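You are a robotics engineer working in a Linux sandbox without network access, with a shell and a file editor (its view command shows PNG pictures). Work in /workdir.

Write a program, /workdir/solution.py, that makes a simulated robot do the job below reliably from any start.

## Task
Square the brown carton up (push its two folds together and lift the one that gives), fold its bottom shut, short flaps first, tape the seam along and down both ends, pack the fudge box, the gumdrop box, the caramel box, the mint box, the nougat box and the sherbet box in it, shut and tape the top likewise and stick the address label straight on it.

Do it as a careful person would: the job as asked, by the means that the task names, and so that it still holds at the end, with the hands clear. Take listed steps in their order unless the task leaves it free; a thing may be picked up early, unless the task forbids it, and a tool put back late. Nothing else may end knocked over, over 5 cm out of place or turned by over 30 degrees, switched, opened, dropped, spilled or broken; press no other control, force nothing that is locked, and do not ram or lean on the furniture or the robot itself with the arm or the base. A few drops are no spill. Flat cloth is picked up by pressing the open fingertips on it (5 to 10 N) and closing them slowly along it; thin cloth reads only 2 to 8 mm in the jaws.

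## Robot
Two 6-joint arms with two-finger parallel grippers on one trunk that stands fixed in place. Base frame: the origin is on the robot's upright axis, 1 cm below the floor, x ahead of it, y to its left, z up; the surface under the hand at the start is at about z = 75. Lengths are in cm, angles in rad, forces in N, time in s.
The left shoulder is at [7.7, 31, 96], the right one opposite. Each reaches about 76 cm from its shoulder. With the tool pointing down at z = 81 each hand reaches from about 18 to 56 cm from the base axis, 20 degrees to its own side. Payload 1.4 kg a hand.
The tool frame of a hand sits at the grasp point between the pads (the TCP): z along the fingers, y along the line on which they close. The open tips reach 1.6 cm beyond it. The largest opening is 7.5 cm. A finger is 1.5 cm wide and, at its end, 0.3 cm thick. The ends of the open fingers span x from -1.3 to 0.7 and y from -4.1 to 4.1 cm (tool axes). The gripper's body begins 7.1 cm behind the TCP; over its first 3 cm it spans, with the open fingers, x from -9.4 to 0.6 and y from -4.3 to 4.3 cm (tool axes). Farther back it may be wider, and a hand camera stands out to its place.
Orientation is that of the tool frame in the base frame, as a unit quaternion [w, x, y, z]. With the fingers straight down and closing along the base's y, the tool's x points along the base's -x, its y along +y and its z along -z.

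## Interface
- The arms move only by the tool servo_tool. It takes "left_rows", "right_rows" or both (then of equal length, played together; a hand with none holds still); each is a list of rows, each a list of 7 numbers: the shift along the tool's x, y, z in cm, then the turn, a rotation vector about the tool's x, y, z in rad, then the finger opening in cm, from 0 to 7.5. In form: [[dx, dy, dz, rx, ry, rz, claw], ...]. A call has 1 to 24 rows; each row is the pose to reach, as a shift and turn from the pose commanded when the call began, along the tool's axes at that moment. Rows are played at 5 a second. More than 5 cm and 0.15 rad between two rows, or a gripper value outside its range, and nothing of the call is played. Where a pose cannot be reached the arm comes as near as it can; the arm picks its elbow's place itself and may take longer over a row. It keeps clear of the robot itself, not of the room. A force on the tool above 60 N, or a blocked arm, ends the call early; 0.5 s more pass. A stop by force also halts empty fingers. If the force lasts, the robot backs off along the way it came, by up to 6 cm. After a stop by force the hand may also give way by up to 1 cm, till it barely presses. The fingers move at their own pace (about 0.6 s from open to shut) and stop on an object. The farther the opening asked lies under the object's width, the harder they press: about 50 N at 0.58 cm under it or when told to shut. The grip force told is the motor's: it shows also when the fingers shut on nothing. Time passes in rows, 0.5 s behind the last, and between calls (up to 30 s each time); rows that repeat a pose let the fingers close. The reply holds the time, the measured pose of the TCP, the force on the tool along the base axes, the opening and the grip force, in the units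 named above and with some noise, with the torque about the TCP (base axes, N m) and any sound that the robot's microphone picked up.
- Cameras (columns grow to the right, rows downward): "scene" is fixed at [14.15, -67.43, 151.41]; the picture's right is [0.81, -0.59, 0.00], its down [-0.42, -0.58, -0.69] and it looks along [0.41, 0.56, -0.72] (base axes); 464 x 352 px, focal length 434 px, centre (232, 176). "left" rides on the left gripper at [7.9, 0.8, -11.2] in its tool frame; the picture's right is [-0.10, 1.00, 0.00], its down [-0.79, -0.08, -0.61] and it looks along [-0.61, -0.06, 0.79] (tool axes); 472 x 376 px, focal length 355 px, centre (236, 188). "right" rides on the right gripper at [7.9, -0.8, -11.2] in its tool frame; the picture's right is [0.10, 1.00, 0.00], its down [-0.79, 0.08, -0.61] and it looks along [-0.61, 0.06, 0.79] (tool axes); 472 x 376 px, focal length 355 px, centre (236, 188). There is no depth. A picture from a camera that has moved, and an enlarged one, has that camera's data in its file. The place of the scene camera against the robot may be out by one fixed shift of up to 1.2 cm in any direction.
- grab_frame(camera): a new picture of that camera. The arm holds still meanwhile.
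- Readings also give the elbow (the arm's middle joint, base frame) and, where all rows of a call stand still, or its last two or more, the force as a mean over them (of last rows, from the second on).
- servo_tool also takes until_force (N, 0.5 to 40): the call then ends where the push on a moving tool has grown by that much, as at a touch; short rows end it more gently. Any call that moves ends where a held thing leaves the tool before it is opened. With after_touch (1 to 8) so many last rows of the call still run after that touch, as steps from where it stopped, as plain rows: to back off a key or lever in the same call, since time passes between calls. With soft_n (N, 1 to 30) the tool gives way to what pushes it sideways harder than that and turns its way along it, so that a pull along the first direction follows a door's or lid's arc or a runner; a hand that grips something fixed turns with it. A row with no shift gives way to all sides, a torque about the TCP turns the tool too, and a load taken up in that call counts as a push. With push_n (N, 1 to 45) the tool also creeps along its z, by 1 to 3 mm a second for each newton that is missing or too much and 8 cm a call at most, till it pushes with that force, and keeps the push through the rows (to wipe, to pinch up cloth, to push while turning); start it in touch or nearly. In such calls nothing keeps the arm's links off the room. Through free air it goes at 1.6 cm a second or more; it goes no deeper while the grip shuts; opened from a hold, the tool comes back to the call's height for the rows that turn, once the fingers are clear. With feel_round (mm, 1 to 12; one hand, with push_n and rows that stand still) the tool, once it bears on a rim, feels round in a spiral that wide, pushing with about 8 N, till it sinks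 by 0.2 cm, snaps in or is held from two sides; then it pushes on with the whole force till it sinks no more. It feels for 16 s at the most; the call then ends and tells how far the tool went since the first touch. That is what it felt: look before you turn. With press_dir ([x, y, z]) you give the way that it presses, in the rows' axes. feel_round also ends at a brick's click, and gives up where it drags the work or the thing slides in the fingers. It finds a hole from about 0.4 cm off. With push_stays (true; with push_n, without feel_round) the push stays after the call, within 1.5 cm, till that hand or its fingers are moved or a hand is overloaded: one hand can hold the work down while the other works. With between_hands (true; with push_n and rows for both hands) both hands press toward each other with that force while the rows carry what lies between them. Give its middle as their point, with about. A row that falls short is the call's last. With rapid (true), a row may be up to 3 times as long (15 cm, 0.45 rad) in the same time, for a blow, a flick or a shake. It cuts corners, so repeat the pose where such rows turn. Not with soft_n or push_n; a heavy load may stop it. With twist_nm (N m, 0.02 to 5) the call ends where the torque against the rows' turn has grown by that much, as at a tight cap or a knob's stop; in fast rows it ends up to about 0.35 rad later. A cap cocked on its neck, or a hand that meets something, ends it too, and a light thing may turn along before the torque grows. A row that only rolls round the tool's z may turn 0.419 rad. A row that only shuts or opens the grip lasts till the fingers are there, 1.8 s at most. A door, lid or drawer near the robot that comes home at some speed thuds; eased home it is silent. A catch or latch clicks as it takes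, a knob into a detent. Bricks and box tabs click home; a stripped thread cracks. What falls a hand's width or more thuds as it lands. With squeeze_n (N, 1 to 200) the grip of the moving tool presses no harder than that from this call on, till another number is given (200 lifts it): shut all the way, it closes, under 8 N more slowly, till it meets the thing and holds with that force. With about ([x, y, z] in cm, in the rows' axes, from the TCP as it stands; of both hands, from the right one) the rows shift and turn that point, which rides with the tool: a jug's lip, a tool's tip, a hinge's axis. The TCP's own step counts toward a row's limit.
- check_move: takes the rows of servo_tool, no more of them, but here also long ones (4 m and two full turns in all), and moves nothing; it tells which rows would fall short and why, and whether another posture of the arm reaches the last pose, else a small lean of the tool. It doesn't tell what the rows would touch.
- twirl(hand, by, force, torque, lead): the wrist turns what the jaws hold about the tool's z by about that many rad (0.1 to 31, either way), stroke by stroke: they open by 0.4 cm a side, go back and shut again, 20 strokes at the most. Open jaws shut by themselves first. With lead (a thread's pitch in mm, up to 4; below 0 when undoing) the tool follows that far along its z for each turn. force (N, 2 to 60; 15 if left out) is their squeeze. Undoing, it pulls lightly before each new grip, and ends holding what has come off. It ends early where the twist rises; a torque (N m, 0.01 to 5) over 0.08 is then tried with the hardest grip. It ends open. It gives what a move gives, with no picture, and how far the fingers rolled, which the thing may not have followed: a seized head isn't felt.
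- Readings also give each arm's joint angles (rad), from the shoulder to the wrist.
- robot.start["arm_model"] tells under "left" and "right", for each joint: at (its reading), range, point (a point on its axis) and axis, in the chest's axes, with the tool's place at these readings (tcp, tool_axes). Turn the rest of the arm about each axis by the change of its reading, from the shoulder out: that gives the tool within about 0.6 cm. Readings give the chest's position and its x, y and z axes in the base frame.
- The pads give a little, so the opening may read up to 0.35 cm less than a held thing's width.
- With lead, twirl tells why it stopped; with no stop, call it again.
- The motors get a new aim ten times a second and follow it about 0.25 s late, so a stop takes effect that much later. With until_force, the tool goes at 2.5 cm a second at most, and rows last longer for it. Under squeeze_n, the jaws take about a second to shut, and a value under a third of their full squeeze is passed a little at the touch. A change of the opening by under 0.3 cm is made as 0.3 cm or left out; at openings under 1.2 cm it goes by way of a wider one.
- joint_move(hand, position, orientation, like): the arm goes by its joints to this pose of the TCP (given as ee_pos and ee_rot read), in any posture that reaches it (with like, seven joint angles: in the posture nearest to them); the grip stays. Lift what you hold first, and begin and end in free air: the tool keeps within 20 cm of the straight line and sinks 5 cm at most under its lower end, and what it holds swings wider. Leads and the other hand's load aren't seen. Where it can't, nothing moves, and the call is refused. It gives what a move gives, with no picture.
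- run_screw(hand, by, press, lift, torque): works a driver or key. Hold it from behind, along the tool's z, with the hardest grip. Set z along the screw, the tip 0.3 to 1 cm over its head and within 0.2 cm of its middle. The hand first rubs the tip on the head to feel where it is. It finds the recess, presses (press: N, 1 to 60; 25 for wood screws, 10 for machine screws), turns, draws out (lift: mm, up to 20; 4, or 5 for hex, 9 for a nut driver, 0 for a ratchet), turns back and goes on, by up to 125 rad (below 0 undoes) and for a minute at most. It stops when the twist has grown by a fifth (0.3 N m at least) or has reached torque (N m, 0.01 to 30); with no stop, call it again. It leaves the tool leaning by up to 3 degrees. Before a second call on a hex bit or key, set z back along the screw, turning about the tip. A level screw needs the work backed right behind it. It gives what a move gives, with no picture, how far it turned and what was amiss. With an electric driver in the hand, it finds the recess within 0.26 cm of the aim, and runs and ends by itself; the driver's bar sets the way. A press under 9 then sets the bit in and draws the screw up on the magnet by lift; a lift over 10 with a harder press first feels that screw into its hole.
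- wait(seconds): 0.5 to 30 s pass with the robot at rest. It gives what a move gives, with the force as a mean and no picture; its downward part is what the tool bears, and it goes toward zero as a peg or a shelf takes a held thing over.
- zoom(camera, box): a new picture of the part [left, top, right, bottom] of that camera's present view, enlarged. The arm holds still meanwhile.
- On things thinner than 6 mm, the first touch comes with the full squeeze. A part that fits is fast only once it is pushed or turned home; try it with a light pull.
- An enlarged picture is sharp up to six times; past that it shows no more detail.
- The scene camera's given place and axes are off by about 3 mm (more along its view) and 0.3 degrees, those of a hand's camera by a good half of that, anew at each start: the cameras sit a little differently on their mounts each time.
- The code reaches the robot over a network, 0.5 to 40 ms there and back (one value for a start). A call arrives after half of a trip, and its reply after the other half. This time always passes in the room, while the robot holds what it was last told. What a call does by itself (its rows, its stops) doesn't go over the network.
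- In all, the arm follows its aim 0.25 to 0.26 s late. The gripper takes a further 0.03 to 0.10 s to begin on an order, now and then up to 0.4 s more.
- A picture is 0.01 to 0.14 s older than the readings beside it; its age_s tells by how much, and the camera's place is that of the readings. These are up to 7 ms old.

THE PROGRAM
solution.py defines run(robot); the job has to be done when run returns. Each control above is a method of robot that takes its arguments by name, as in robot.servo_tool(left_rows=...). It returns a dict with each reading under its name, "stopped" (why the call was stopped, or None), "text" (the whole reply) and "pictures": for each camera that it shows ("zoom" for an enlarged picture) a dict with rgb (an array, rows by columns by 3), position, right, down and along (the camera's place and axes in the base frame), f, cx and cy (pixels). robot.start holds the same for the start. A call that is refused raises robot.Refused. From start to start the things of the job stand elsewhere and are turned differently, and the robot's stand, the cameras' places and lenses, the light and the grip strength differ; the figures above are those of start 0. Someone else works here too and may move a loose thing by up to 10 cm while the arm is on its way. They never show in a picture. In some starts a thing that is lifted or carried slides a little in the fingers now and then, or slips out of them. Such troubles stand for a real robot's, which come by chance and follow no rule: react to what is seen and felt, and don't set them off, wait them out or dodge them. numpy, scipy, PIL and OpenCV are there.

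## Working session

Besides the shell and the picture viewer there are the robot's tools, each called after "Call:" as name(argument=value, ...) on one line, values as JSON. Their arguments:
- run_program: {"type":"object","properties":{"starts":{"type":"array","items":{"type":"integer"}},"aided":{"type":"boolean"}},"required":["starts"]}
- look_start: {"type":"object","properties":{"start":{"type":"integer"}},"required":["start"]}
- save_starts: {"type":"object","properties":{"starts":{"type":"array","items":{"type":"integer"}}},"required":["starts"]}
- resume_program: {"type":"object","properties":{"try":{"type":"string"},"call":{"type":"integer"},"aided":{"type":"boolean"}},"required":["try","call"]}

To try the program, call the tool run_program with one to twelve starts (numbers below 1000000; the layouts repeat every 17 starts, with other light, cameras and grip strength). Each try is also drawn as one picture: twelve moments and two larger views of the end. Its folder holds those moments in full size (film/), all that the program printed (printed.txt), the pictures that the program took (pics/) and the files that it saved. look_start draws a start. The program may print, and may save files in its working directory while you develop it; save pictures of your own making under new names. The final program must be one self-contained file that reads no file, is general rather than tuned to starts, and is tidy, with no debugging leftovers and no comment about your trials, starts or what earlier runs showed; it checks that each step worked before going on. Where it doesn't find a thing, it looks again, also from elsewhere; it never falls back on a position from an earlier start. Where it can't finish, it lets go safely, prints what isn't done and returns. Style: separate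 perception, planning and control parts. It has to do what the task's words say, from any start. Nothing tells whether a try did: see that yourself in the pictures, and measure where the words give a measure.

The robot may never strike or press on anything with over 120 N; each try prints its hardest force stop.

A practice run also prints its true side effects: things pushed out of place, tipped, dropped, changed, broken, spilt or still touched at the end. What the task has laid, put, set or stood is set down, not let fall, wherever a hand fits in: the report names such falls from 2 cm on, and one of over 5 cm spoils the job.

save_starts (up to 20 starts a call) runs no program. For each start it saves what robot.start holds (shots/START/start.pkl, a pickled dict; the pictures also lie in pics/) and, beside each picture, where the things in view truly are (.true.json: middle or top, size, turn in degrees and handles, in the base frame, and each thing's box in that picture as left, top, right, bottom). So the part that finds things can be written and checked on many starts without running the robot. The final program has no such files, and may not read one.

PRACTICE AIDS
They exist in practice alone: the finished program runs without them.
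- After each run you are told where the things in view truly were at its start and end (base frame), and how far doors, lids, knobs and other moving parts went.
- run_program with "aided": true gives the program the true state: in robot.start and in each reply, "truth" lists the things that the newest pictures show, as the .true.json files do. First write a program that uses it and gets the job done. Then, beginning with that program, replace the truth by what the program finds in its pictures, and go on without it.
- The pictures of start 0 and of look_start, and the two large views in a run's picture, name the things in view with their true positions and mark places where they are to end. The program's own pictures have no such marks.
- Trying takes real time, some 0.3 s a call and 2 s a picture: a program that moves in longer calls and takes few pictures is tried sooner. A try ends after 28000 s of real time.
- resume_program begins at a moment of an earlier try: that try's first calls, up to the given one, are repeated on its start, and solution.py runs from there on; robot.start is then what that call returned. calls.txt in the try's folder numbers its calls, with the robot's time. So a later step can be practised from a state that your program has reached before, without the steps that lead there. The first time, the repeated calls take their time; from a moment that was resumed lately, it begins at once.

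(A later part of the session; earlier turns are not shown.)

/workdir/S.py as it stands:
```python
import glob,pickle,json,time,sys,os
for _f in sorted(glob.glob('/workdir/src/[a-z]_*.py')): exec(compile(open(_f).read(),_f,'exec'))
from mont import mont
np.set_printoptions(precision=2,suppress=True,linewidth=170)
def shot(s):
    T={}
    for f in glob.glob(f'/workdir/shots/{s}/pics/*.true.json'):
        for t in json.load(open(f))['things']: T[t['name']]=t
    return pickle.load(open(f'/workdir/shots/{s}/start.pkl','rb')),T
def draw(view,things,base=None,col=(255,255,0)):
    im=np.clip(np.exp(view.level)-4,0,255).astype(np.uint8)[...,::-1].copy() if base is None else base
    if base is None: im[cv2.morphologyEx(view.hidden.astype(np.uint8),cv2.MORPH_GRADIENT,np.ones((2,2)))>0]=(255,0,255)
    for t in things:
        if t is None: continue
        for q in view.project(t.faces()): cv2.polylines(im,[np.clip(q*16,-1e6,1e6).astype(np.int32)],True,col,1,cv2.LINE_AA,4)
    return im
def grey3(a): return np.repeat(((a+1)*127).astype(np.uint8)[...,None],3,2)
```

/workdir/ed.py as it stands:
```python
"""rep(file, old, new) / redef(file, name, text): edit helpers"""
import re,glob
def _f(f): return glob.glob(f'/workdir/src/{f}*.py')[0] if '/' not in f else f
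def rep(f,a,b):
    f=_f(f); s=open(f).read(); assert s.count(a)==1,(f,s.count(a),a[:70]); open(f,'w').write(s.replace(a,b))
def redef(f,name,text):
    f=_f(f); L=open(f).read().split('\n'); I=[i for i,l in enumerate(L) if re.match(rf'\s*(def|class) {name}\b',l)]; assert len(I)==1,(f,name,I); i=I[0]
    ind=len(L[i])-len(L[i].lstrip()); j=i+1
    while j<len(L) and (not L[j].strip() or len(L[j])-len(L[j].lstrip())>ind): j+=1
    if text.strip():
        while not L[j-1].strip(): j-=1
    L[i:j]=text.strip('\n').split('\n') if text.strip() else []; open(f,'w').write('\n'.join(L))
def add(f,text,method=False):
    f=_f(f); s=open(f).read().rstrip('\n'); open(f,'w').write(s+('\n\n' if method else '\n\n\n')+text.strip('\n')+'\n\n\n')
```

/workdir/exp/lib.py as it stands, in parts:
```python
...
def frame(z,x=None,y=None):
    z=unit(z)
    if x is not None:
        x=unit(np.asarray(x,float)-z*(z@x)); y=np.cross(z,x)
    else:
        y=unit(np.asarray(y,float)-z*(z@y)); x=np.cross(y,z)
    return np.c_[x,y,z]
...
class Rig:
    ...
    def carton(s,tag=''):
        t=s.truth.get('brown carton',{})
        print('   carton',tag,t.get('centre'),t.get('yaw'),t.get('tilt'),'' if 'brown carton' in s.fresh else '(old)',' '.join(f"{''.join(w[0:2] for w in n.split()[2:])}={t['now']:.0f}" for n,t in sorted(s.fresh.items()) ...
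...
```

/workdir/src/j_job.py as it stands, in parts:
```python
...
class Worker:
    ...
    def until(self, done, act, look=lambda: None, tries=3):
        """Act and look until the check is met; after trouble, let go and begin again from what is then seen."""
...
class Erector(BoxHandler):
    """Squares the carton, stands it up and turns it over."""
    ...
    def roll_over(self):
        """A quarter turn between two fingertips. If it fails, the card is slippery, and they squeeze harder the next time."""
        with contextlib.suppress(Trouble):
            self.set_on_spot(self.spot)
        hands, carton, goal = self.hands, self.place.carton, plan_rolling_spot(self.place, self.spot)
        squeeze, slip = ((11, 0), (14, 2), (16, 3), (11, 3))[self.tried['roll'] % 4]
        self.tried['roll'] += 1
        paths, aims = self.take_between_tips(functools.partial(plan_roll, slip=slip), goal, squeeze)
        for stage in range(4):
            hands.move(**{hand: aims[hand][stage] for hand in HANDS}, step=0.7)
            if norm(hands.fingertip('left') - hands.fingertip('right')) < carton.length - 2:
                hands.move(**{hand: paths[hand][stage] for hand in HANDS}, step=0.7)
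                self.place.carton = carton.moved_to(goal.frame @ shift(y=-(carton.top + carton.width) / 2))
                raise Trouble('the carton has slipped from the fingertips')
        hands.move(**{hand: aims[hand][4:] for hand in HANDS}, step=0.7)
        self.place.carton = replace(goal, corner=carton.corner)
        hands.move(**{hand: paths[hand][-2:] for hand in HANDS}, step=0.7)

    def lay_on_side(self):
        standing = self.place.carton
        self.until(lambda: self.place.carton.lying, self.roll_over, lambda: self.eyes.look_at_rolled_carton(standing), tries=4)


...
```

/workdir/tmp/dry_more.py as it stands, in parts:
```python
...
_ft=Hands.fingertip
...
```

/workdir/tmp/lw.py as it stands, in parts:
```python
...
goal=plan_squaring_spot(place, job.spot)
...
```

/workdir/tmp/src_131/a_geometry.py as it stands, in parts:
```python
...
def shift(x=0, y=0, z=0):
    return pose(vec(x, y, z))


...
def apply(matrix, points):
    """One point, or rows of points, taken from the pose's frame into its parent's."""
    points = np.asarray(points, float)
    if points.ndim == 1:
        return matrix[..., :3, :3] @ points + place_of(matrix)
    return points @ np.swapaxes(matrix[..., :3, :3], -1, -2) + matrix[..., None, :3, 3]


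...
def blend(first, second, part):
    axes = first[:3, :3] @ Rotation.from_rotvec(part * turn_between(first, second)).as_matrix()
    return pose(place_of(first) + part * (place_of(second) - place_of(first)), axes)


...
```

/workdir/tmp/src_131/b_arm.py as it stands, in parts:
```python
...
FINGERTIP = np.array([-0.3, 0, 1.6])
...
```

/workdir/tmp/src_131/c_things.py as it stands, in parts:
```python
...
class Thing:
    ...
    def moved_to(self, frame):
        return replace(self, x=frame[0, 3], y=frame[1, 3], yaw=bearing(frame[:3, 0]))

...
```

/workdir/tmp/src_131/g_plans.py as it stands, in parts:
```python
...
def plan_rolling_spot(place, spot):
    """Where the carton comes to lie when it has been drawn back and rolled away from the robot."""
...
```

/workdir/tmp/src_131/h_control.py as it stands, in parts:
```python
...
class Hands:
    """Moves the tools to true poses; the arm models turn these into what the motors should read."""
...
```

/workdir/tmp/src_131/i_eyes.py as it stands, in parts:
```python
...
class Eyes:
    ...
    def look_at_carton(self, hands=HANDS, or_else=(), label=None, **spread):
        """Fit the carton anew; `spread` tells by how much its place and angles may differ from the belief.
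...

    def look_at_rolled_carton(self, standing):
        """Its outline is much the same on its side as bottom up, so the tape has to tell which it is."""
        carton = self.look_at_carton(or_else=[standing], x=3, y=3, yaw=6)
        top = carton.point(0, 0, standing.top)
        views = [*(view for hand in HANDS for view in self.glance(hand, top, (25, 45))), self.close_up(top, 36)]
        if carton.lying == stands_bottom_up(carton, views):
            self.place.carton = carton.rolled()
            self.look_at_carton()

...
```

Call:
run_program(starts=[255,171,186], aided=true)

```text
start 255: the program ran to its end; ended at 1058 s after 632 calls; force stops 0; side effects: none; picture: runs/132_start255/film.png
truly, at the start (base frame, cm): fudge box middle [38.7, 12.8, 76.7], turned -3.0 degrees; brown carton inside top [42.6, -12.9, 83.8], turned -98.0 degrees; gumdrop box middle [43.8, 29.8, 76.4], turned -14.0 degrees; caramel box middle [67.9, 15.6, 76.6], turned -75.0 degrees; mint box middle [53.1, 19.8, 76.1], turned 42.0 degrees; nougat box middle [74.0, -3.4, 76.4], turned -162.0 degrees; sherbet box middle [66.1, 30.1, 76.5], turned 49.0 degrees; address label middle [63.0, -40.9, 82.5], turned -94.0 degrees; brown carton front bottom flap middle [37.8, -12.2, 75.1], turned to 0.0 degrees (shut 90.0, open 0.0); brown carton left bottom flap middle [38.6, -8.8, 75.8], turned to 0.0 degrees (shut 90.0, open 0.0); brown carton back bottom flap middle [35.5, -29.1, 76.1], turned to 0.0 degrees (shut 90.0, open 0.0); brown carton left wall middle [47.5, -10.0, 75.8], turned to 2.0 degrees (shut 90.0, open 0.0); brown carton right bottom flap middle [35.4, -32.6, 75.4], turned to -0.0 degrees (shut 90.0, open 0.0); brown carton back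 wall middle [44.8, -30.3, 76.1], turned to 178.0 degrees (shut 90.0, open 0.0); brown carton right wall middle [44.3, -33.8, 75.4], turned to 2.0 degrees (shut 90.0, open 0.0); brown carton left top flap middle [56.4, -11.2, 75.8], turned to 0.0 degrees (shut 90.0, open 0.0)
truly, at the end (base frame, cm): brown carton middle [51.6, -8.8, 92.5], turned -69.0 degrees; fudge box middle [47.3, 47.6, 76.7], turned 114.0 degrees; gumdrop box middle [43.8, 29.8, 76.4], turned -14.0 degrees; caramel box middle [52.1, 38.8, 76.6], turned -78.0 degrees; mint box middle [38.6, 43.3, 76.1], turned 113.0 degrees; nougat box middle [53.6, 28.2, 76.4], turned -91.0 degrees; sherbet box middle [37.2, 32.8, 76.5], turned 75.0 degrees; address label middle [63.0, -40.9, 82.5], turned -94.0 degrees; brown carton front top flap middle [42.8, -12.2, 92.5], turned to 0.2 degrees (shut 90.0, open 0.0); brown carton left top flap middle [38.9, -0.7, 83.8], turned to 0.0 degrees (shut 90.0, open 0.0); brown carton left wall middle [47.3, 2.5, 83.8], turned to 89.2 degrees (shut 90.0, open 0.0); brown carton left bottom flap middle [53.0, 0.0, 83.9], turned to 93.8 degrees (shut 90.0, open 0.0); brown carton front bottom flap middle [56.3, -7.0, 88.2], turned to 90.4 degrees (shut 90.0, open 0.0); brown carton right top flap middle [47.6, -23.5, 83.8], turned to 0.2 degrees (shut 90.0, open 0.0); brown carton back bottom flap middle [56.4, -7.3, 79.5], turned to 90.5 degrees (shut 90.0, open 0.0); brown carton right bottom flap middle [58.4, -14.8, 83.8], turned to 95.9 degrees (shut 90.0, open 0.0)
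truly, parts that move: brown carton front bottom flap turns from 90 (shut) to 0 (open) degrees: 0 at the start, -10.4 to 90.5 on the way, 90.4 at the end; brown carton left bottom flap turns from 90 (shut) to 0 (open) degrees: 0 at the start, -1.1 to 159 on the way, 93.8 at the end; brown carton back bottom flap turns from 90 (shut) to 0 (open) degrees: 0 at the start, -21.7 to 90.6 on the way, 90.5 at the end; brown carton left wall turns from 90 (shut) to 0 (open) degrees: 2 at the start, 2 to 107.6 on the way, 89.2 at the end; brown carton right bottom flap turns from 90 (shut) to 0 (open) degrees: -0 at the start, -0.2 to 159.8 on the way, 95.9 at the end; brown carton back wall turns from 90 (shut) to 0 (open) degrees: 178 at the start, 45 to 178 on the way, 90.8 at the end; brown carton right wall turns from 90 (shut) to 0 (open) degrees: 2 at the start, 2 to 135 on the way, 89.2 at the end; brown carton left top flap turns from 90 (shut) to 0 (open) degrees: 0 at the start, 0 to 0 on the way, 0 at the end

start 171: the program ran to its end; ended at 1441 s after 915 calls; force stops 0; side effects: none; picture: runs/132_start171/film.png
truly, at the start (base frame, cm): brown carton middle [46.5, -4.1, 74.3], turned -95.0 degrees; fudge box middle [42.2, 34.6, 75.9], turned 44.0 degrees; brown carton inside top [42.1, -3.7, 83.0], turned -95.0 degrees; gumdrop box middle [64.3, 24.8, 75.6], turned 28.0 degrees; caramel box middle [53.7, 21.0, 75.8], turned -161.0 degrees; mint box middle [40.2, 19.8, 75.3], turned 95.0 degrees; nougat box middle [65.6, -2.1, 75.6], turned 171.0 degrees; sherbet box middle [74.4, 9.6, 75.7], turned -69.0 degrees; address label middle [61.4, -41.0, 81.7], turned -95.0 degrees; brown carton front bottom flap middle [37.2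, -3.3, 74.3], turned to 0.0 degrees (shut 90.0, open 0.0); brown carton left bottom flap middle [37.8, 0.2, 75.0], turned to 0.0 degrees (shut 90.0, open 0.0); brown carton back bottom flap middle [35.7, -20.2, 75.3], turned to 0.0 degrees (shut 90.0, open 0.0); brown carton left wall middle [46.8, -0.6, 75.0], turned to 2.0 degrees (shut 90.0, open 0.0); brown carton back wall middle [45.0, -21.0, 75.3], turned to 178.0 degrees (shut 90.0, open 0.0); brown carton front top flap middle [55.8, -4.9, 74.3], turned to 0.0 degrees (shut 90.0, open 0.0); brown carton left top flap middle [55.8, -1.4, 75.0], turned to 0.0 degrees (shut 90.0, open 0.0)
truly, at the end (base frame, cm): brown carton middle [51.5, -6.0, 91.7], turned -59.0 degrees; fudge box middle [42.2, 34.6, 75.9], turned 44.0 degrees; brown carton inside top [55.3, -3.7, 83.0], turned -59.0 degrees; gumdrop box middle [58.5, 31.6, 75.6], turned 122.0 degrees; caramel box middle [52.1, 22.1, 75.8], turned -172.0 degrees; mint box middle [48.7, 48.1, 75.3], turned 113.0 degrees; nougat box middle [38.5, 46.8, 75.6], turned 117.0 degrees; sherbet box middle [52.9, 39.1, 75.7], turned -79.0 degrees; address label middle [61.4, -41.0, 81.7], turned -95.0 degrees; brown carton front top flap middle [43.5, -10.8, 91.7], turned to 0.3 degrees (shut 90.0, open 0.0); brown carton right top flap middle [50.2, -21.3, 83.0], turned to -0.0 degrees (shut 90.0, open 0.0); brown carton left top flap middle [37.7, -0.4, 83.0], turned to -0.0 degrees (shut 90.0, open 0.0); brown carton front bottom flap middle [55.8, -3.4, 87.4], turned to 90.3 degrees (shut 90.0, open 0.0); brown carton right wall middle [57.9, -16.7, 83.0], turned to 87.7 degrees (shut 90.0, open 0.0); brown carton left wall middle [45.4, 4.2, 83.0], turned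 to 87.7 degrees (shut 90.0, open 0.0); brown carton left bottom flap middle [51.3, 2.7, 83.2], turned to 95.2 degrees (shut 90.0, open 0.0)
truly, parts that move: brown carton front bottom flap turns from 90 (shut) to 0 (open) degrees: 0 at the start, -3 to 90.5 on the way, 90.3 at the end; brown carton left bottom flap turns from 90 (shut) to 0 (open) degrees: 0 at the start, -0.1 to 161.6 on the way, 95.2 at the end; brown carton back bottom flap turns from 90 (shut) to 0 (open) degrees: 0 at the start, -19.4 to 90.4 on the way, 90.3 at the end; brown carton left wall turns from 90 (shut) to 0 (open) degrees: 2 at the start, 2 to 132.8 on the way, 87.7 at the end; brown carton back wall turns from 90 (shut) to 0 (open) degrees: 178 at the start, 45 to 178 on the way, 92.3 at the end; brown carton front top flap turns from 90 (shut) to 0 (open) degrees: 0 at the start, 0 to 1.1 on the way, 0.3 at the end; brown carton left top flap turns from 90 (shut) to 0 (open) degrees: 0 at the start, 0 to 0 on the way, -0 at the end; brown carton right bottom flap turns from 90 (shut) to 0 (open) degrees: -0 at the start, -0.3 to 157.9 on the way, 94.1 at the end
735 Trying again: the flap was out of reach

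start 186: the program ran to its end; ended at 1039 s after 630 calls; force stops 0; side effects: none; picture: runs/132_start186/film.png
truly, at the start (base frame, cm): brown carton middle [40.2, -1.2, 73.9], turned -80.0 degrees; fudge box middle [34.8, 20.0, 75.5], turned -2.0 degrees; brown carton inside top [35.8, -1.9, 82.6], turned -80.0 degrees; gumdrop box middle [50.8, 34.1, 75.2], turned -110.0 degrees; caramel box middle [60.0, 11.3, 75.4], turned -106.0 degrees; mint box middle [45.3, 17.8, 74.9], turned -117.0 degrees; nougat box middle [57.4, 23.6, 75.2], turned -157.0 degrees; sherbet box middle [64.0, -6.2, 75.3], turned 159.0 degrees; address label middle [65.3, -45.4, 81.3], turned -66.0 degrees; brown carton back bottom flap middle [33.9, -19.5, 74.9], turned to 0.0 degrees (shut 90.0, open 0.0); brown carton front bottom flap middle [31.0, -2.8, 73.9], turned to 0.0 degrees (shut 90.0, open 0.0); brown carton left bottom flap middle [30.8, 0.8, 74.6], turned to 0.0 degrees (shut 90.0, open 0.0); brown carton back wall middle [43.1, -17.9, 74.9], turned to 178.0 degrees (shut 90.0, open 0.0); brown carton left wall middle [39.6, 2.3, 74.6], turned to 2.0 degrees (shut 90.0, open 0.0); brown carton back top flap middle [52.4, -16.3, 74.9], turned to 0.0 degrees (shut 90.0, open 0.0); brown carton front top flap middle [49.5, 0.4, 73.9], turned to 0.0 degrees (shut 90.0, open 0.0)
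truly, at the end (base frame, cm): brown carton middle [44.7, -2.5, 91.3], turned -51.0 degrees; fudge box middle [41.4, 43.3, 75.5], turned 111.0 degrees; brown carton inside top [48.2, 0.3, 82.6], turned -51.0 degrees; gumdrop box middle [50.8, 34.1, 75.2], turned -110.0 degrees; caramel box middle [54.6, 43.4, 75.4], turned -74.0 degrees; mint box middle [37.2, 32.9, 74.9], turned -83.0 degrees; nougat box middle [57.4, 23.6, 75.2], turned -157.0 degrees; sherbet box middle [63.3, 35.7, 75.3], turned -83.0 degrees; address label middle [65.3, -45.4, 81.3], turned -66.0 degrees; brown carton front top flap middle [37.4, -8.4, 91.2], turned to 1.5 degrees (shut 90.0, open 0.0); brown carton right top flap middle [45.5, -17.9, 82.6], turned to -0.0 degrees (shut 90.0, open 0.0); brown carton right wall middle [52.5, -12.3, 82.6], turned to 87.8 degrees (shut 90.0, open 0.0); brown carton front bottom flap middle [48.7, 0.6, 87.0], turned to 90.4 degrees (shut 90.0, open 0.0); brown carton left top flap middle [30.3, 1.1, 82.6], turned to 0.1 degrees (shut 90.0, open 0.0); brown carton back top flap middle [37.8, -8.9, 74.0], turned to 1.0 degrees (shut 90.0, open 0.0); brown carton left wall middle [37.3, 6.8, 82.6], turned to 87.8 degrees (shut 90.0, open 0.0)
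truly, parts that move: brown carton back bottom flap turns from 90 (shut) to 0 (open) degrees: 0 at the start, -22.4 to 90.5 on the way, 90.3 at the end; brown carton front bottom flap turns from 90 (shut) to 0 (open) degrees: 0 at the start, -4.1 to 90.5 on the way, 90.4 at the end; brown carton left bottom flap turns from 90 (shut) to 0 (open) degrees: 0 at the start, -0.5 to 164.1 on the way, 95.1 at the end; brown carton back wall turns from 90 (shut) to 0 (open) degrees: 178 at the start, 45 to 178 on the way, 92.2 at the end; brown carton left wall turns from 90 (shut) to 0 (open) degrees: 2 at the start, 2 to 108.5 on the way, 87.8 at the end; brown carton back top flap turns from 90 (shut) to 0 (open) degrees: 0 at the start, 0 to 1.9 on the way, 1 at the end; brown carton front top flap turns from 90 (shut) to 0 (open) degrees: 0 at the start, 0 to 1.5 on the way, 1.5 at the end; brown carton left top flap turns from 90 (shut) to 0 (open) degrees: 0 at the start, 0 to 0.1 on the way, 0.1 at the end
246 Trying again: a finger has come down on the sherbet box
```

```bash
cd /workdir; for s in 255 171 186; do echo == $s; sed -n '/^#7/,$p' runs/132_start$s/log.txt | grep -v "let_go\|draw_back\|sync" | sed -n '/roll_over/,$p' | cut -c1-165; done; cat tmp/dry_more.py | head -40
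```

```text
== 255
   607 . roll_over:9 | l tip -12.7 -3.9 14.4 lag 3.3 0.2 5.5 F -10 -1 -3 g0.0/36 | r tip 12.4 -4.0 13.7 lag -3.6 0.0 0.7 F 10 -0 0 g0.0/35
   608    = T(44.0,-17.5,-51) t0 c89 fb90 lb96 rb97
   609 . roll_over:9 | l tip -12.6 -1.9 16.8 lag 3.0 1.2 4.9 F -8 -1 -2 g0.0/36 | r tip 12.5 -1.4 15.8 lag -3.7 0.1 0.7 F 9 0 -1 g0.0/36
   610    = T(45.5,-16.0,-49) t10 c89 fb90 lb96 rb97
   612 . roll_over:9 | l tip -21.8 -6.1 16.2 lag 3.2 0.2 4.7 F -6 3 -2 g0.0/36 | r tip 2.1 -14.4 16.1 lag -3.5 0.1 0.6 F 11 -2 -1 g0.0/36
   613    = T(33.6,-15.1,-69) t9 c89 fb90 lb96 rb97
   614 . roll_over:9 | l tip -19.9 -1.0 19.0 lag 2.4 0.6 3.0 F -10 2 -1 g0.0/36 | r tip 4.0 -9.2 19.5 lag -3.8 -0.0 0.3 F 7 -3 0 g0.0/35
   615    = T(38.0,-13.6,-69) t33 c89 fb90 lb96 rb97
   617 . roll_over:14 | l tip -13.3 16.8 13.1 lag 1.5 -1.1 0.2 F -11 -0 1 g0.0/36 | r tip 10.1 8.3 12.6 lag -5.6 0.4 -0.1 F 7 -6 2 g0.0/36
   618    = T(51.9,-8.6,-69) t88 c89 fb90 lb94 rb96
   619 . roll_over:16 | l tip -15.4 4.3 12.0 lag 0.1 0.3 0.2 F 3 5 -2 g0.0/36 | r tip 15.4 4.6 12.1 lag -0.1 0.0 0.1 F -2 -2 0 g0.0/36
   620    = T(52.3,-8.4,-69) t90 c89 rb96
  627 see(48.4,-9.9,-69) c89  | T(52.3,-8.4,-69) t90 c89 
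   tape [-0.  0.  6.  0. -0. -0. -0. -1. -0.  0.  0. nan nan nan nan]
#8 lay the carton @632 1s
== 171
   891 . roll_over:9 | l tip -12.6 -3.9 14.6 lag 3.7 0.0 5.6 F -10 -0 -1 g0.0/45 | r tip 12.3 -4.2 13.7 lag -3.6 0.3 0.7 F 10 -0 0 g0.0/45
   892    = T(43.6,-13.5,-42) t0 c88 bb90 fb90 lb97 rb95
   893 . roll_over:9 | l tip -12.4 -1.6 16.9 lag 3.4 0.9 5.1 F -7 -2 -0 g0.0/45 | r tip 12.5 -1.6 15.7 lag -3.8 0.4 0.9 F 9 0 -2 g0.0/45
   894    = T(45.3,-11.9,-41) t8 c88 bb90 fb90 lb97 rb95
   895 . roll_over:9 | l tip -18.0 -7.8 16.5 lag 3.6 -0.2 5.5 F -6 3 0 g0.0/45 | r tip 6.3 -14.4 15.7 lag -3.6 0.1 0.9 F 11 -1 -2 g0.0/45
   896    = T(35.3,-15.2,-56) t9 c88 bb90 fb90 lb97 rb95
   897 . roll_over:9 | l tip -16.8 -2.6 18.9 lag 3.3 0.7 4.4 F -11 1 -1 g0.0/45 | r tip 7.4 -9.2 19.3 lag -3.5 0.3 0.5 F 9 -3 -1 g0.0/45
   898    = T(39.0,-13.0,-56) t33 c88 bb90 fb90 lb97 rb95
   900 . roll_over:14 | l tip -11.8 15.3 12.6 lag 1.7 -0.1 0.9 F -10 -0 1 g0.0/45 | r tip 12.4 9.0 13.0 lag -5.9 0.4 -0.4 F 8 -5 0 g0.0/46
   901    = T(51.8,-6.3,-59) t90 c88 fb90 lb95 rb95
   902 . roll_over:16 | l tip -15.4 4.5 11.9 lag 0.1 0.1 0.3 F 1 1 -2 g0.0/46 | r tip 15.4 4.5 12.0 lag -0.0 0.1 0.2 F -4 -3 -0 g0.0/45
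   903    = T(51.8,-6.3,-59) t90 c88 lb95 rb94
  910 see(48.0,-8.4,-59) c88  | T(51.8,-6.3,-59) t90 c88 lb95 rb94
   tape [nan nan nan nan -1. -0. -0. -1. -0. -0. -0. -1. nan -2. -0.]
#8 lay the carton @915 2s
== 186
   606 . roll_over:9 | l tip -12.6 -4.3 14.5 lag 4.0 0.2 5.4 F -11 -0 -1 g0.0/40 | r tip 12.3 -4.2 13.8 lag -4.7 -0.1 0.9 F 6 -2 -0 g0.0/36
   607    = T(44.1,-5.3,-37) t1 c88 fb90 lb98 rb95
   608 . roll_over:9 | l tip -12.3 -1.7 17.0 lag 3.5 0.9 4.9 F -8 -2 -2 g0.0/41 | r tip 12.5 -1.3 16.1 lag -5.0 -0.3 0.8 F 5 -3 -1 g0.0/36
   609    = T(45.8,-3.6,-37) t8 c88 fb90 lb98 rb95
   610 . roll_over:9 | l tip -17.7 -7.9 16.3 lag 3.9 -0.1 5.4 F -8 3 -2 g0.0/40 | r tip 6.5 -14.7 15.9 lag -4.4 -0.1 0.9 F 12 -2 -2 g0.0/37
   611    = T(36.5,-8.0,-52) t6 c88 fb90 lb98 rb95
   612 . roll_over:9 | l tip -16.4 -2.6 18.6 lag 3.4 0.8 4.3 F -12 -0 -2 g0.0/40 | r tip 7.7 -9.3 19.4 lag -4.4 -0.2 0.4 F 6 -4 -0 g0.0/37
   613    = T(40.3,-5.2,-52) t24 c88 fb90 lb98 rb95
   615 . roll_over:14 | l tip -10.6 15.7 17.2 lag 0.7 -0.7 -3.7 F -12 -1 7 g0.0/40 | r tip 13.0 10.2 17.0 lag -6.4 -1.2 -4.3 F 6 -4 6 g0.0/36
   616    = T(48.4,-0.2,-57) t74 c88 fb90 lb95 rb94
   617 . roll_over:16 | l tip -15.2 4.5 13.3 lag -0.2 -0.0 -1.1 F 0 -2 1 g0.0/40 | r tip 15.0 4.6 12.6 lag 0.3 -0.0 -0.3 F -2 -3 0 g0.0/36
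   618    = T(45.8,-2.3,-52) t90 c88 lb95
  625 see(42.3,-4.9,-52) c89  | T(45.8,-2.3,-52) t90 c88 
   tape [nan nan nan nan -0. -0. -1. -0. -1. -0. -0. -1. nan -1. -1.]
#8 lay the carton @630 1s
_ro=Taper.roller
def _roller(s):
    r=_ro(s)
    if r[0]>10: r[0]=13.5 if len(s.dev.setdefault('n',[]))%9<5 else 10
    return r
def _roller(s):
    r=_ro(s); fr=sys._getframe(1)
    if fr.f_code.co_name=='tape_first_half':
        r[0]=11 if 'edge' in fr.f_locals else 13.5
        if 'along' in fr.f_locals: r[2]=1.2
    return r
Taper.roller=_roller
def _cb(s):
    if not s.glance('left',np.mean([b.place for b in s.place.boxes.values()],0),(38,55),steepness=55): OUT.append('noview boxes')
Eyes.check_boxes=_cb
_hd=Worker.hold_down; _lo=Worker.lift_off
def _hold(s,h,t,*a): s.dev['held'+h]=t; _hd(s,h,t,*a)
def _lift(s,h,height):
    t=s.dev.pop('held'+h,None)
    if t is not None: s.hands.move(**{h:t})
    _lo(s,h,height)
Worker.hold_down=_hold; Worker.lift_off=_lift
_ft=Hands.fingertip
def _tip(s,h):
    fr=sys._getframe(1); L={**sys._getframe(2).f_locals,**fr.f_locals}
    return L['targets'][h] if 'targets' in L else _ft(s,h)
Hands.fingertip=_tip
def _gg(s,h,w,*a,**k): s.grip(**{h:float(np.mean(w))}); return True
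Hands.grip_gently=_gg
def _lr(s,g):
    if not s.glance("left",apply(s.hands.tool("right")@inverse(g),Gun.ROLLER-2*X),(26,40),[],0,s.place.carton.way(-1,0,.2)): OUT.append("noview roller")
    return np.zeros(3)
Eyes.look_at_roller=_lr
Hands.squeeze=lambda s,h:4.
Hands.limit_squeeze=lambda s,h:None
def _fs(s,h):
    import os
    if os.environ.get('PROP'): s.slips['carton',s.place.carton.other_end_shut]=1
    return True
Job.feel_shut=_fs
```

```bash
cd /workdir && export PYTHONPATH=$PYTHONPATH:.:tmp OMP_NUM_THREADS=1 OPENBLAS_NUM_THREADS=1 && python - <<'E'
from ed import *
rep('j_','''                self.place.carton = carton.moved_to(goal.frame @ shift(y=-(carton.top + carton.width) / 2))
''','''                drawn_back = goal.frame @ shift(y=-(carton.top + carton.width) / 2)
                self.place.carton = carton.moved_to(blend(carton.frame, drawn_back, stage / 4))
''')
rep('j_','''        """A quarter turn between two fingertips. If it fails, the card is slippery, and they squeeze harder the next time."""
''','''        """A quarter turn between two fingertips. If it fails, the card is slippery, and they squeeze harder the next time.

        Fingertips that have lost it close in behind it, and must not go on, as they would knock it over.
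        """
''')
rep('j_','''        standing = self.place.carton
        self.until(lambda: self.place.carton.lying, self.roll_over, lambda: self.eyes.look_at_rolled_carton(standing), tries=4)
''','''        states = self.place.carton, plan_rolling_spot(self.place, self.spot)
        self.until(lambda: self.place.carton.lying, self.roll_over, lambda: self.eyes.look_at_rolled_carton(states), tries=4)
''')
rep('i_','def look_at_rolled_carton(self, standing):','def look_at_rolled_carton(self, or_else):')
rep('i_','self.look_at_carton(or_else=[standing], x=3, y=3, yaw=6)','self.look_at_carton(or_else=or_else, x=3, y=3, yaw=6)')
E
cat >> tmp/dry_more.py <<'E'
_ft2=Hands.fingertip
def _tip2(s,h):
    fr=sys._getframe(1)
    if fr.f_code.co_name=='roll_over': return apply(fr.f_locals['paths'][h][fr.f_locals['stage']],FINGERTIP)
    L={**sys._getframe(2).f_locals,**fr.f_locals}
    return L['targets'][h] if 'targets' in L else _ft(s,h)
Hands.fingertip=_tip2
E
cat > tmp/x8.py <<'E'
_tb=Erector.take_between_tips
def _take(s,plan,goal,squeeze):
    c=s.place.carton
    if sys._getframe(1).f_code.co_name=='roll_over' and s.tried['roll']==1:
        s.place.carton=c.moved_to(c.frame@shift(y=-4.1)); goal=goal.moved_to(goal.frame@shift(y=-2))
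    try: return _tb(s,plan,goal,squeeze)
    finally: s.place.carton=c
Erector.take_between_tips=_take
E
./build tmp/x8.py; echo '{"until":9,"trace":["roll_over"]}' > dev.json; python dry.py 3 0 | tail -2; grep "^#7" runs/132_start186/log.txt runs/132_start255/log.txt
```

```text
3 (43,-6,-39) 17s real
0 (45,-17,-50) 18s real
runs/132_start186/log.txt:#7 tape the botto @600 3s
runs/132_start255/log.txt:#7 tape the botto @600 3s
```

```bash
cd /workdir && export PYTHONPATH=$PYTHONPATH:.:tmp OMP_NUM_THREADS=1 OPENBLAS_NUM_THREADS=1 && python - <<'E'
from ed import *
rep('j_','look_at_rolled_carton(states)','look_at_rolled_carton(*states)')
rep('i_','def look_at_rolled_carton(self, or_else):','def look_at_rolled_carton(self, standing, lying):')
rep('i_','self.look_at_carton(or_else=or_else, x=3, y=3, yaw=6)','self.look_at_carton(or_else=[standing, lying], x=3, y=3, yaw=6)')
E
./build tmp/x8.py; ./show look_at_rolled_carton; grep -n "look_at_rolled" src/*.py dry.py tmp/dry_more.py | cut -c1-160; cat runs/132_start255/mark7.json; sed -n 590,603p runs/132_start255/calls.txt | tr '\n' ';'
```

```text
# i_eyes.py
    def look_at_rolled_carton(self, standing, lying):
        """Its outline is much the same on its side as bottom up, so the tape has to tell which it is."""
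        carton = self.look_at_carton(or_else=[standing, lying], x=3, y=3, yaw=6)
        top = carton.point(0, 0, standing.top)
        views = [*(view for hand in HANDS for view in self.glance(hand, top, (25, 45))), self.close_up(top, 36)]
        if carton.lying == stands_bottom_up(carton, views):
            self.place.carton = carton.rolled()
            self.look_at_carton()
src/i_eyes.py:251:    def look_at_rolled_carton(self, standing, lying):
src/j_job.py:605:        self.until(lambda: self.place.carton.lying, self.roll_over, lambda: self.eyes.look_at_rolled_carton(*states), tries=4)
dry.py:16:Eyes.look_at_carton=lac; Eyes.look_at_rolled_carton=lambda s,c:None
[1012.1, [25.82, 7.28, 110.62], [48.0, -26.86, 106.58]]590 999.6 s servo_tool;591 999.6 s grab_frame;592 1003.4 s servo_tool;593 1004.3 s servo_tool;594 1004.4 s grab_frame;595 1004.4 s zoom;596 1005.2 s zoom;597 1007.2 s servo_tool;598 1007.2 s grab_frame;599 1012.1 s servo_tool;600 1012.2 s grab_frame;601 1013.4 s servo_tool;602 1016.8 s servo_tool;603 1020.2 s servo_tool;
```

```bash
cd /workdir && sed -i 's/Eyes.look_at_rolled_carton=lambda s,c:None/Eyes.look_at_rolled_carton=lambda s,*c:None/' dry.py
```

```text
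(no output)
```

Call:
resume_program(try="132_start255", call=599, aided=true)

```text
start 255: the program ran to its end; ended at 1173 s after 103 calls; force stops 0; side effects: none; picture: runs/133_start255/film.png
truly, at the start (base frame, cm): fudge box middle [38.7, 12.8, 76.7], turned -3.0 degrees; brown carton inside top [42.6, -12.9, 83.8], turned -98.0 degrees; gumdrop box middle [43.8, 29.8, 76.4], turned -14.0 degrees; caramel box middle [67.9, 15.6, 76.6], turned -75.0 degrees; mint box middle [53.1, 19.8, 76.1], turned 42.0 degrees; nougat box middle [74.0, -3.4, 76.4], turned -162.0 degrees; sherbet box middle [66.1, 30.1, 76.5], turned 49.0 degrees; address label middle [63.0, -40.9, 82.5], turned -94.0 degrees; brown carton front bottom flap middle [37.8, -12.2, 75.1], turned to 0.0 degrees (shut 90.0, open 0.0); brown carton left bottom flap middle [38.6, -8.8, 75.8], turned to 0.0 degrees (shut 90.0, open 0.0); brown carton back bottom flap middle [35.5, -29.1, 76.1], turned to 0.0 degrees (shut 90.0, open 0.0); brown carton left wall middle [47.5, -10.0, 75.8], turned to 2.0 degrees (shut 90.0, open 0.0); brown carton right bottom flap middle [35.4, -32.6, 75.4], turned to -0.0 degrees (shut 90.0, open 0.0); brown carton back wall middle [44.8, -30.3, 76.1], turned to 178.0 degrees (shut 90.0, open 0.0); brown carton right wall middle [44.3, -33.8, 75.4], turned to 2.0 degrees (shut 90.0, open 0.0); brown carton left top flap middle [56.4, -11.2, 75.8], turned to 0.0 degrees (shut 90.0, open 0.0)
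truly, at the end (base frame, cm): brown carton middle [46.0, 12.5, 80.2], turned -32.0 degrees; fudge box middle [47.3, 47.6, 76.7], turned 114.0 degrees; gumdrop box middle [43.8, 29.8, 76.4], turned -14.0 degrees; caramel box middle [52.1, 38.8, 76.6], turned -78.0 degrees; mint box middle [38.6, 43.3, 76.1], turned 113.0 degrees; nougat box middle [53.6, 28.2, 76.4], turned -91.0 degrees; sherbet box middle [37.2, 32.8, 76.5], turned 75.0 degrees; address label middle [63.0, -40.9, 82.5], turned -94.0 degrees; brown carton left top flap middle [31.1, 11.6, 89.2], turned to 0.0 degrees (shut 90.0, open 0.0); brown carton front top flap middle [46.1, 12.7, 89.6], turned to -3.4 degrees (shut 90.0, open 0.0); brown carton left wall middle [31.1, 11.6, 80.2], turned to 89.2 degrees (shut 90.0, open 0.0); brown carton back top flap middle [36.9, -2.2, 89.6], turned to 1.1 degrees (shut 90.0, open 0.0); brown carton left bottom flap middle [34.8, 9.4, 75.7], turned to 92.4 degrees (shut 90.0, open 0.0); brown carton back wall middle [36.8, -2.3, 80.2], turned to 90.8 degrees (shut 90.0, open 0.0); brown carton right top flap middle [51.7, -1.4, 89.2], turned to -0.4 degrees (shut 90.0, open 0.0); brown carton front bottom flap middle [43.6, 8.9, 75.2], turned to 90.3 degrees (shut 90.0, open 0.0)
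truly, parts that move: brown carton front bottom flap turns from 90 (shut) to 0 (open) degrees: 0 at the start, -10.4 to 90.5 on the way, 90.3 at the end; brown carton left bottom flap turns from 90 (shut) to 0 (open) degrees: 0 at the start, -1.1 to 159 on the way, 92.4 at the end; brown carton back bottom flap turns from 90 (shut) to 0 (open) degrees: 0 at the start, -21.7 to 90.6 on the way, 90.5 at the end; brown carton left wall turns from 90 (shut) to 0 (open) degrees: 2 at the start, 2 to 107.6 on the way, 89.2 at the end; brown carton right bottom flap turns from 90 (shut) to 0 (open) degrees: -0 at the start, -0.2 to 159.8 on the way, 95 at the end; brown carton back wall turns from 90 (shut) to 0 (open) degrees: 178 at the start, 45 to 178 on the way, 90.8 at the end; brown carton right wall turns from 90 (shut) to 0 (open) degrees: 2 at the start, 2 to 135 on the way, 89.2 at the end; brown carton left top flap turns from 90 (shut) to 0 (open) degrees: 0 at the start, 0 to 0 on the way, 0 at the end
610 Trying again: the carton has slipped from the fingertips
```

```bash
cd /workdir; grep -v "sync" runs/133_start255/log.txt | cut -c1-160 | head -70
```

```text
   605 . take_between_tips:11 | l tip -13.1 -3.9 13.9 lag 0.1 -0.1 0.1 F -3 -0 0 g0.0/36 | r tip 13.0 -3.9 13.7 lag -0.1 -0.1 0.3 F 4 -0 -1 g0.0/36
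   606    = T(44.3,-17.6,-50) t0 c89 fb90 lb96 rb97
   607 . roll_over:12 | l tip -9.8 -8.1 19.6 lag 0.2 0.2 0.3 F -1 -0 -1 g0.0/36 | r tip 9.4 -7.9 14.2 lag -0.2 -0.1 -0.0 F 1 1 0 g0.0/35
   608    = T(43.3,-15.9,-64) t0 c89 bb91 fb90 lb95 rb97
   609 . roll_over:14 | l tip -11.2 -8.3 17.4 lag -1.9 0.1 -3.4 F 3 1 5 g0.0/36 | r tip 13.2 -8.0 14.2 lag -0.3 -0.1 -0.2 F 3 0 -1 g0.0/35
   610    = T(43.1,-15.9,-64) t0 c89 fb90 lb95 rb97
Trying again: the carton has slipped from the fingertips
   611 . let_go:6 | l tip -11.1 -8.5 17.6 lag -0.0 0.2 -0.2 F -0 0 -3 g0.0/36
   612 . draw_back:4 | l tip -15.5 -9.7 22.2 lag 0.2 0.4 -0.3 F 3 1 -0 g0.0/36
   613 . let_go:6 | r tip 13.3 -8.0 14.2 lag -0.1 0.0 0.0 F 0 -0 -1 g0.0/35
   614 . draw_back:4 | r tip 14.9 -12.1 18.4 lag -0.1 0.1 0.0 F -3 0 -1 g0.0/35
  621 see(43.3,-15.9,-65) c90 N90 R97 F90 L97 | T(43.2,-15.9,-64) t0 c89 bb91 fb90 lb95 rb97
   tape [nan nan nan 56. 53. 57. 59. 60. 58. 52. 53. 47. nan nan nan]
   630 . take_between_tips:11 | l tip -0.1 9.4 15.0 lag 0.1 -0.5 0.1 F 3 5 -2 g0.0/38 | r tip -0.3 -8.8 15.2 lag 0.3 -0.0 -0.0 F -0 -3 2 g0.0/34
   631    = T(43.5,-15.7,-65) t0 c89 bb91 bt2 fb90 lb95 rb97
   632 . shift_standing:6 | l tip -0.7 9.7 15.1 lag 0.3 -4.2 -0.2 F 0 9 -1 g0.0/38 | r tip 4.1 -7.3 15.6 lag 0.1 0.6 0.2 F -0 -6 1 g0.0/34
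   633    = T(45.3,-16.9,-49) t2 c89 bb91 fb90 lb95 rb97
   634 . shift_standing:9 | l tip -0.1 8.9 15.0 lag -0.8 -4.1 -0.2 F 2 8 -1 g0.0/38 | r tip -0.2 -8.8 15.2 lag 0.2 0.6 0.6 F 2 -6 -1 g0.0/34
   635    = T(45.1,-16.9,-50) t0 c89 bb91 fb90 lb95 rb97
   636 . shift_standing:10 | l tip -0.0 11.6 15.0 lag 0.0 0.1 0.2 F -4 -3 2 g0.0/39 | r tip -0.7 -11.9 15.1 lag 0.3 -0.0 0.0 F 0 2 -0 g0.0/34
   637    = T(45.0,-16.9,-50) t0 c89 bb91 fb90 lb95 rb97
  644 see(45.1,-16.8,-50) c89 N90 R97 F90 L97 | T(45.0,-16.9,-50) t0 c89 bb91 fb90 lb95 rb97
   648 . take_between_tips:11 | l tip -13.1 -4.2 11.9 lag 0.2 0.2 0.1 F -3 1 0 g0.0/35 | r tip 13.1 -4.2 11.8 lag -0.1 0.2 0.2 F 3 1 0 g0.0/39
   649    = T(45.0,-16.9,-50) t0 c89 fb90 lb95 rb97
   650 . roll_over:12 | l tip -12.7 -4.2 12.9 lag 5.3 0.1 7.5 F -16 -0 0 g0.0/35 | r tip 12.4 -4.2 11.7 lag -5.9 -0.2 1.5 F 15 1 0 g0.0/38
   651    = T(44.9,-16.6,-49) t1 c89 fb90 lb95 rb96
   652 . roll_over:12 | l tip -12.7 -2.7 16.5 lag 5.0 1.9 7.5 F -12 -2 -3 g0.0/35 | r tip 12.2 -0.9 16.1 lag -5.6 -0.6 1.3 F 11 0 -2 g0.0/39
   653    = T(46.6,-14.1,-43) t18 c89 fb90 lb95 rb96
   655 . roll_over:12 | l tip -21.9 -7.7 16.3 lag 5.2 -0.0 7.1 F -11 4 -1 g0.0/35 | r tip 2.1 -15.2 16.3 lag -5.3 -0.2 1.1 F 13 -2 -2 g0.0/38
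   656    = T(34.5,-14.1,-64) t18 c89 fb90 lb95 rb96
   657 . roll_over:12 | l tip -20.2 -2.3 18.8 lag 4.4 0.5 5.2 F -13 3 -2 g0.0/34 | r tip 3.7 -10.0 19.5 lag -5.3 -0.3 0.9 F 9 -4 -2 g0.0/39
   658    = T(36.1,-13.6,-66) t88 c89 fb90 lb94 rb96
   660 . roll_over:18 | l tip -13.1 16.3 15.5 lag 2.4 -2.2 -1.0 F -20 -1 5 g0.0/35 | r tip 9.9 7.2 12.1 lag -7.2 0.5 0.9 F 10 -8 0 g0.0/39
   661    = T(52.1,-8.1,-74) t75 c89 bb90 fb90 lb93 rb95
   662 . roll_over:20 | l tip -15.5 4.4 12.0 lag 0.1 0.2 0.2 F 1 4 -1 g0.0/34 | r tip 15.1 4.4 12.3 lag 0.2 0.2 -0.1 F -2 -4 1 g0.0/38
   663    = T(51.0,-9.0,-67) t76 c89 rb95
  681 see(45.1,-11.7,-67) c90  | T(48.9,-9.9,-67) t90 c89 rb95
   tape [nan  0. -1. -0.  0.  0.  0.  1. -0. -0. -0. nan nan nan nan]
#8 lay the carton @686 10s
   690 . tip_upright:11 | l tip -1.4 -4.2 21.2 lag 0.2 -0.1 0.6 F -2 1 -2 g6.0/0
   691 . tip_upright:13 | l tip -1.4 -5.5 19.5 lag 0.2 0.2 0.5 F -2 -0 1 g2.0/0
   695 . tip_upright:15 | l tip -23.6 11.2 16.7 lag -0.2 1.2 -1.3 F -3 -3 7 g0.3/50
   697 . unpinch:3 | l tip -1.4 8.4 20.1 lag 0.1 0.3 0.0 F -0 -1 -1 g4.5/0
  703 see(42.3,5.8,-32) c90 F-3 | T(42.0,5.6,-32) t0 c89 ft-3
#9 stand it on it @703 1s
```

```bash
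cd /workdir && export PYTHONPATH=$PYTHONPATH:.:tmp OMP_NUM_THREADS=1 OPENBLAS_NUM_THREADS=1 && echo '{}' > dev.json && ./build && python dry.py 5 11 | tail -2 && ./build final && cp solution.py tmp/final_134.py && diff tmp/final_131.py solution.py; grep -n -i "start [0-9]\|trial\|earlier run\|debug\|TODO\|truth\|aided" solution.py; head -20 solution.py
```

```text
5 (42,-6,-42) 24s real
11 (40,-6,-42) 23s real
2437c2437
<     def look_at_rolled_carton(self, standing):
---
>     def look_at_rolled_carton(self, standing, lying):
2439c2439
<         carton = self.look_at_carton(or_else=[standing], x=3, y=3, yaw=6)
---
>         carton = self.look_at_carton(or_else=[standing, lying], x=3, y=3, yaw=6)
3048c3048,3051
<         """A quarter turn between two fingertips. If it fails, the card is slippery, and they squeeze harder the next time."""
---
>         """A quarter turn between two fingertips. If it fails, the card is slippery, and they squeeze harder the next time.
> 
>         Fingertips that have lost it close in behind it, and must not go on, as they would knock it over.
>         """
3051c3054
<         goal = plan_rolling_spot(self.place, self.spot)
---
>         hands, carton, goal = self.hands, self.place.carton, plan_rolling_spot(self.place, self.spot)
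3055,3058c3058,3067
<         self.hands.move(**{hand: aims[hand][0] for hand in HANDS}, step=0.7)
<         self.hands.move(**{hand: aims[hand][1:] for hand in HANDS}, step=0.7)
<         self.place.carton = replace(goal, corner=self.place.carton.corner)
<         self.hands.move(**{hand: paths[hand][-2:] for hand in HANDS}, step=0.7)
---
>         for stage in range(4):
>             hands.move(**{hand: aims[hand][stage] for hand in HANDS}, step=0.7)
>             if norm(hands.fingertip('left') - hands.fingertip('right')) < carton.length - 2:
>                 hands.move(**{hand: paths[hand][stage] for hand in HANDS}, step=0.7)
>                 drawn_back = goal.frame @ shift(y=-(carton.top + carton.width) / 2)
>                 self.place.carton = carton.moved_to(blend(carton.frame, drawn_back, stage / 4))
>                 raise Trouble('the carton has slipped from the fingertips')
>         hands.move(**{hand: aims[hand][4:] for hand in HANDS}, step=0.7)
>         self.place.carton = replace(goal, corner=carton.corner)
>         hands.move(**{hand: paths[hand][-2:] for hand in HANDS}, step=0.7)
3061,3062c3070,3071
<         standing = self.place.carton
<         self.until(lambda: self.place.carton.lying, self.roll_over, lambda: self.eyes.look_at_rolled_carton(standing), tries=4)
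---
>         states = self.place.carton, plan_rolling_spot(self.place, self.spot)
>         self.until(lambda: self.place.carton.lying, self.roll_over, lambda: self.eyes.look_at_rolled_carton(*states), tries=4)
2102:    def grip_gently(self, hand, widths, enough=GENTLE + 0.3, trials=3):
2105:        for trial in range(trials + 1):
2107:            if not start or trial == trials or self.keeps_hold(hand, enough - 0.7):
2666:            if hands.squeeze(hand) < GENTLE - 0.5 and not hands.grip_gently(hand, (box.width_in(pick), box.size[1]), trials=0):
"""Erect a carton, tape its bottom, pack six boxes, tape its top and label it.

Parts: geometry, models (arms and things), perception, planning, control, and the job's steps.
Lengths are in cm and forces in N. Joint angles are in rad, all other angles in degrees.
"""
import collections
import contextlib
import functools
import itertools
from dataclasses import dataclass, field, replace

import cv2
import numpy as np
from scipy.spatial.distance import cdist
from scipy.spatial.transform import Rotation

# =============================================================================================
# Geometry. Poses are 4x4 matrices; most helpers also take stacks of their arguments.
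# =============================================================================================
```

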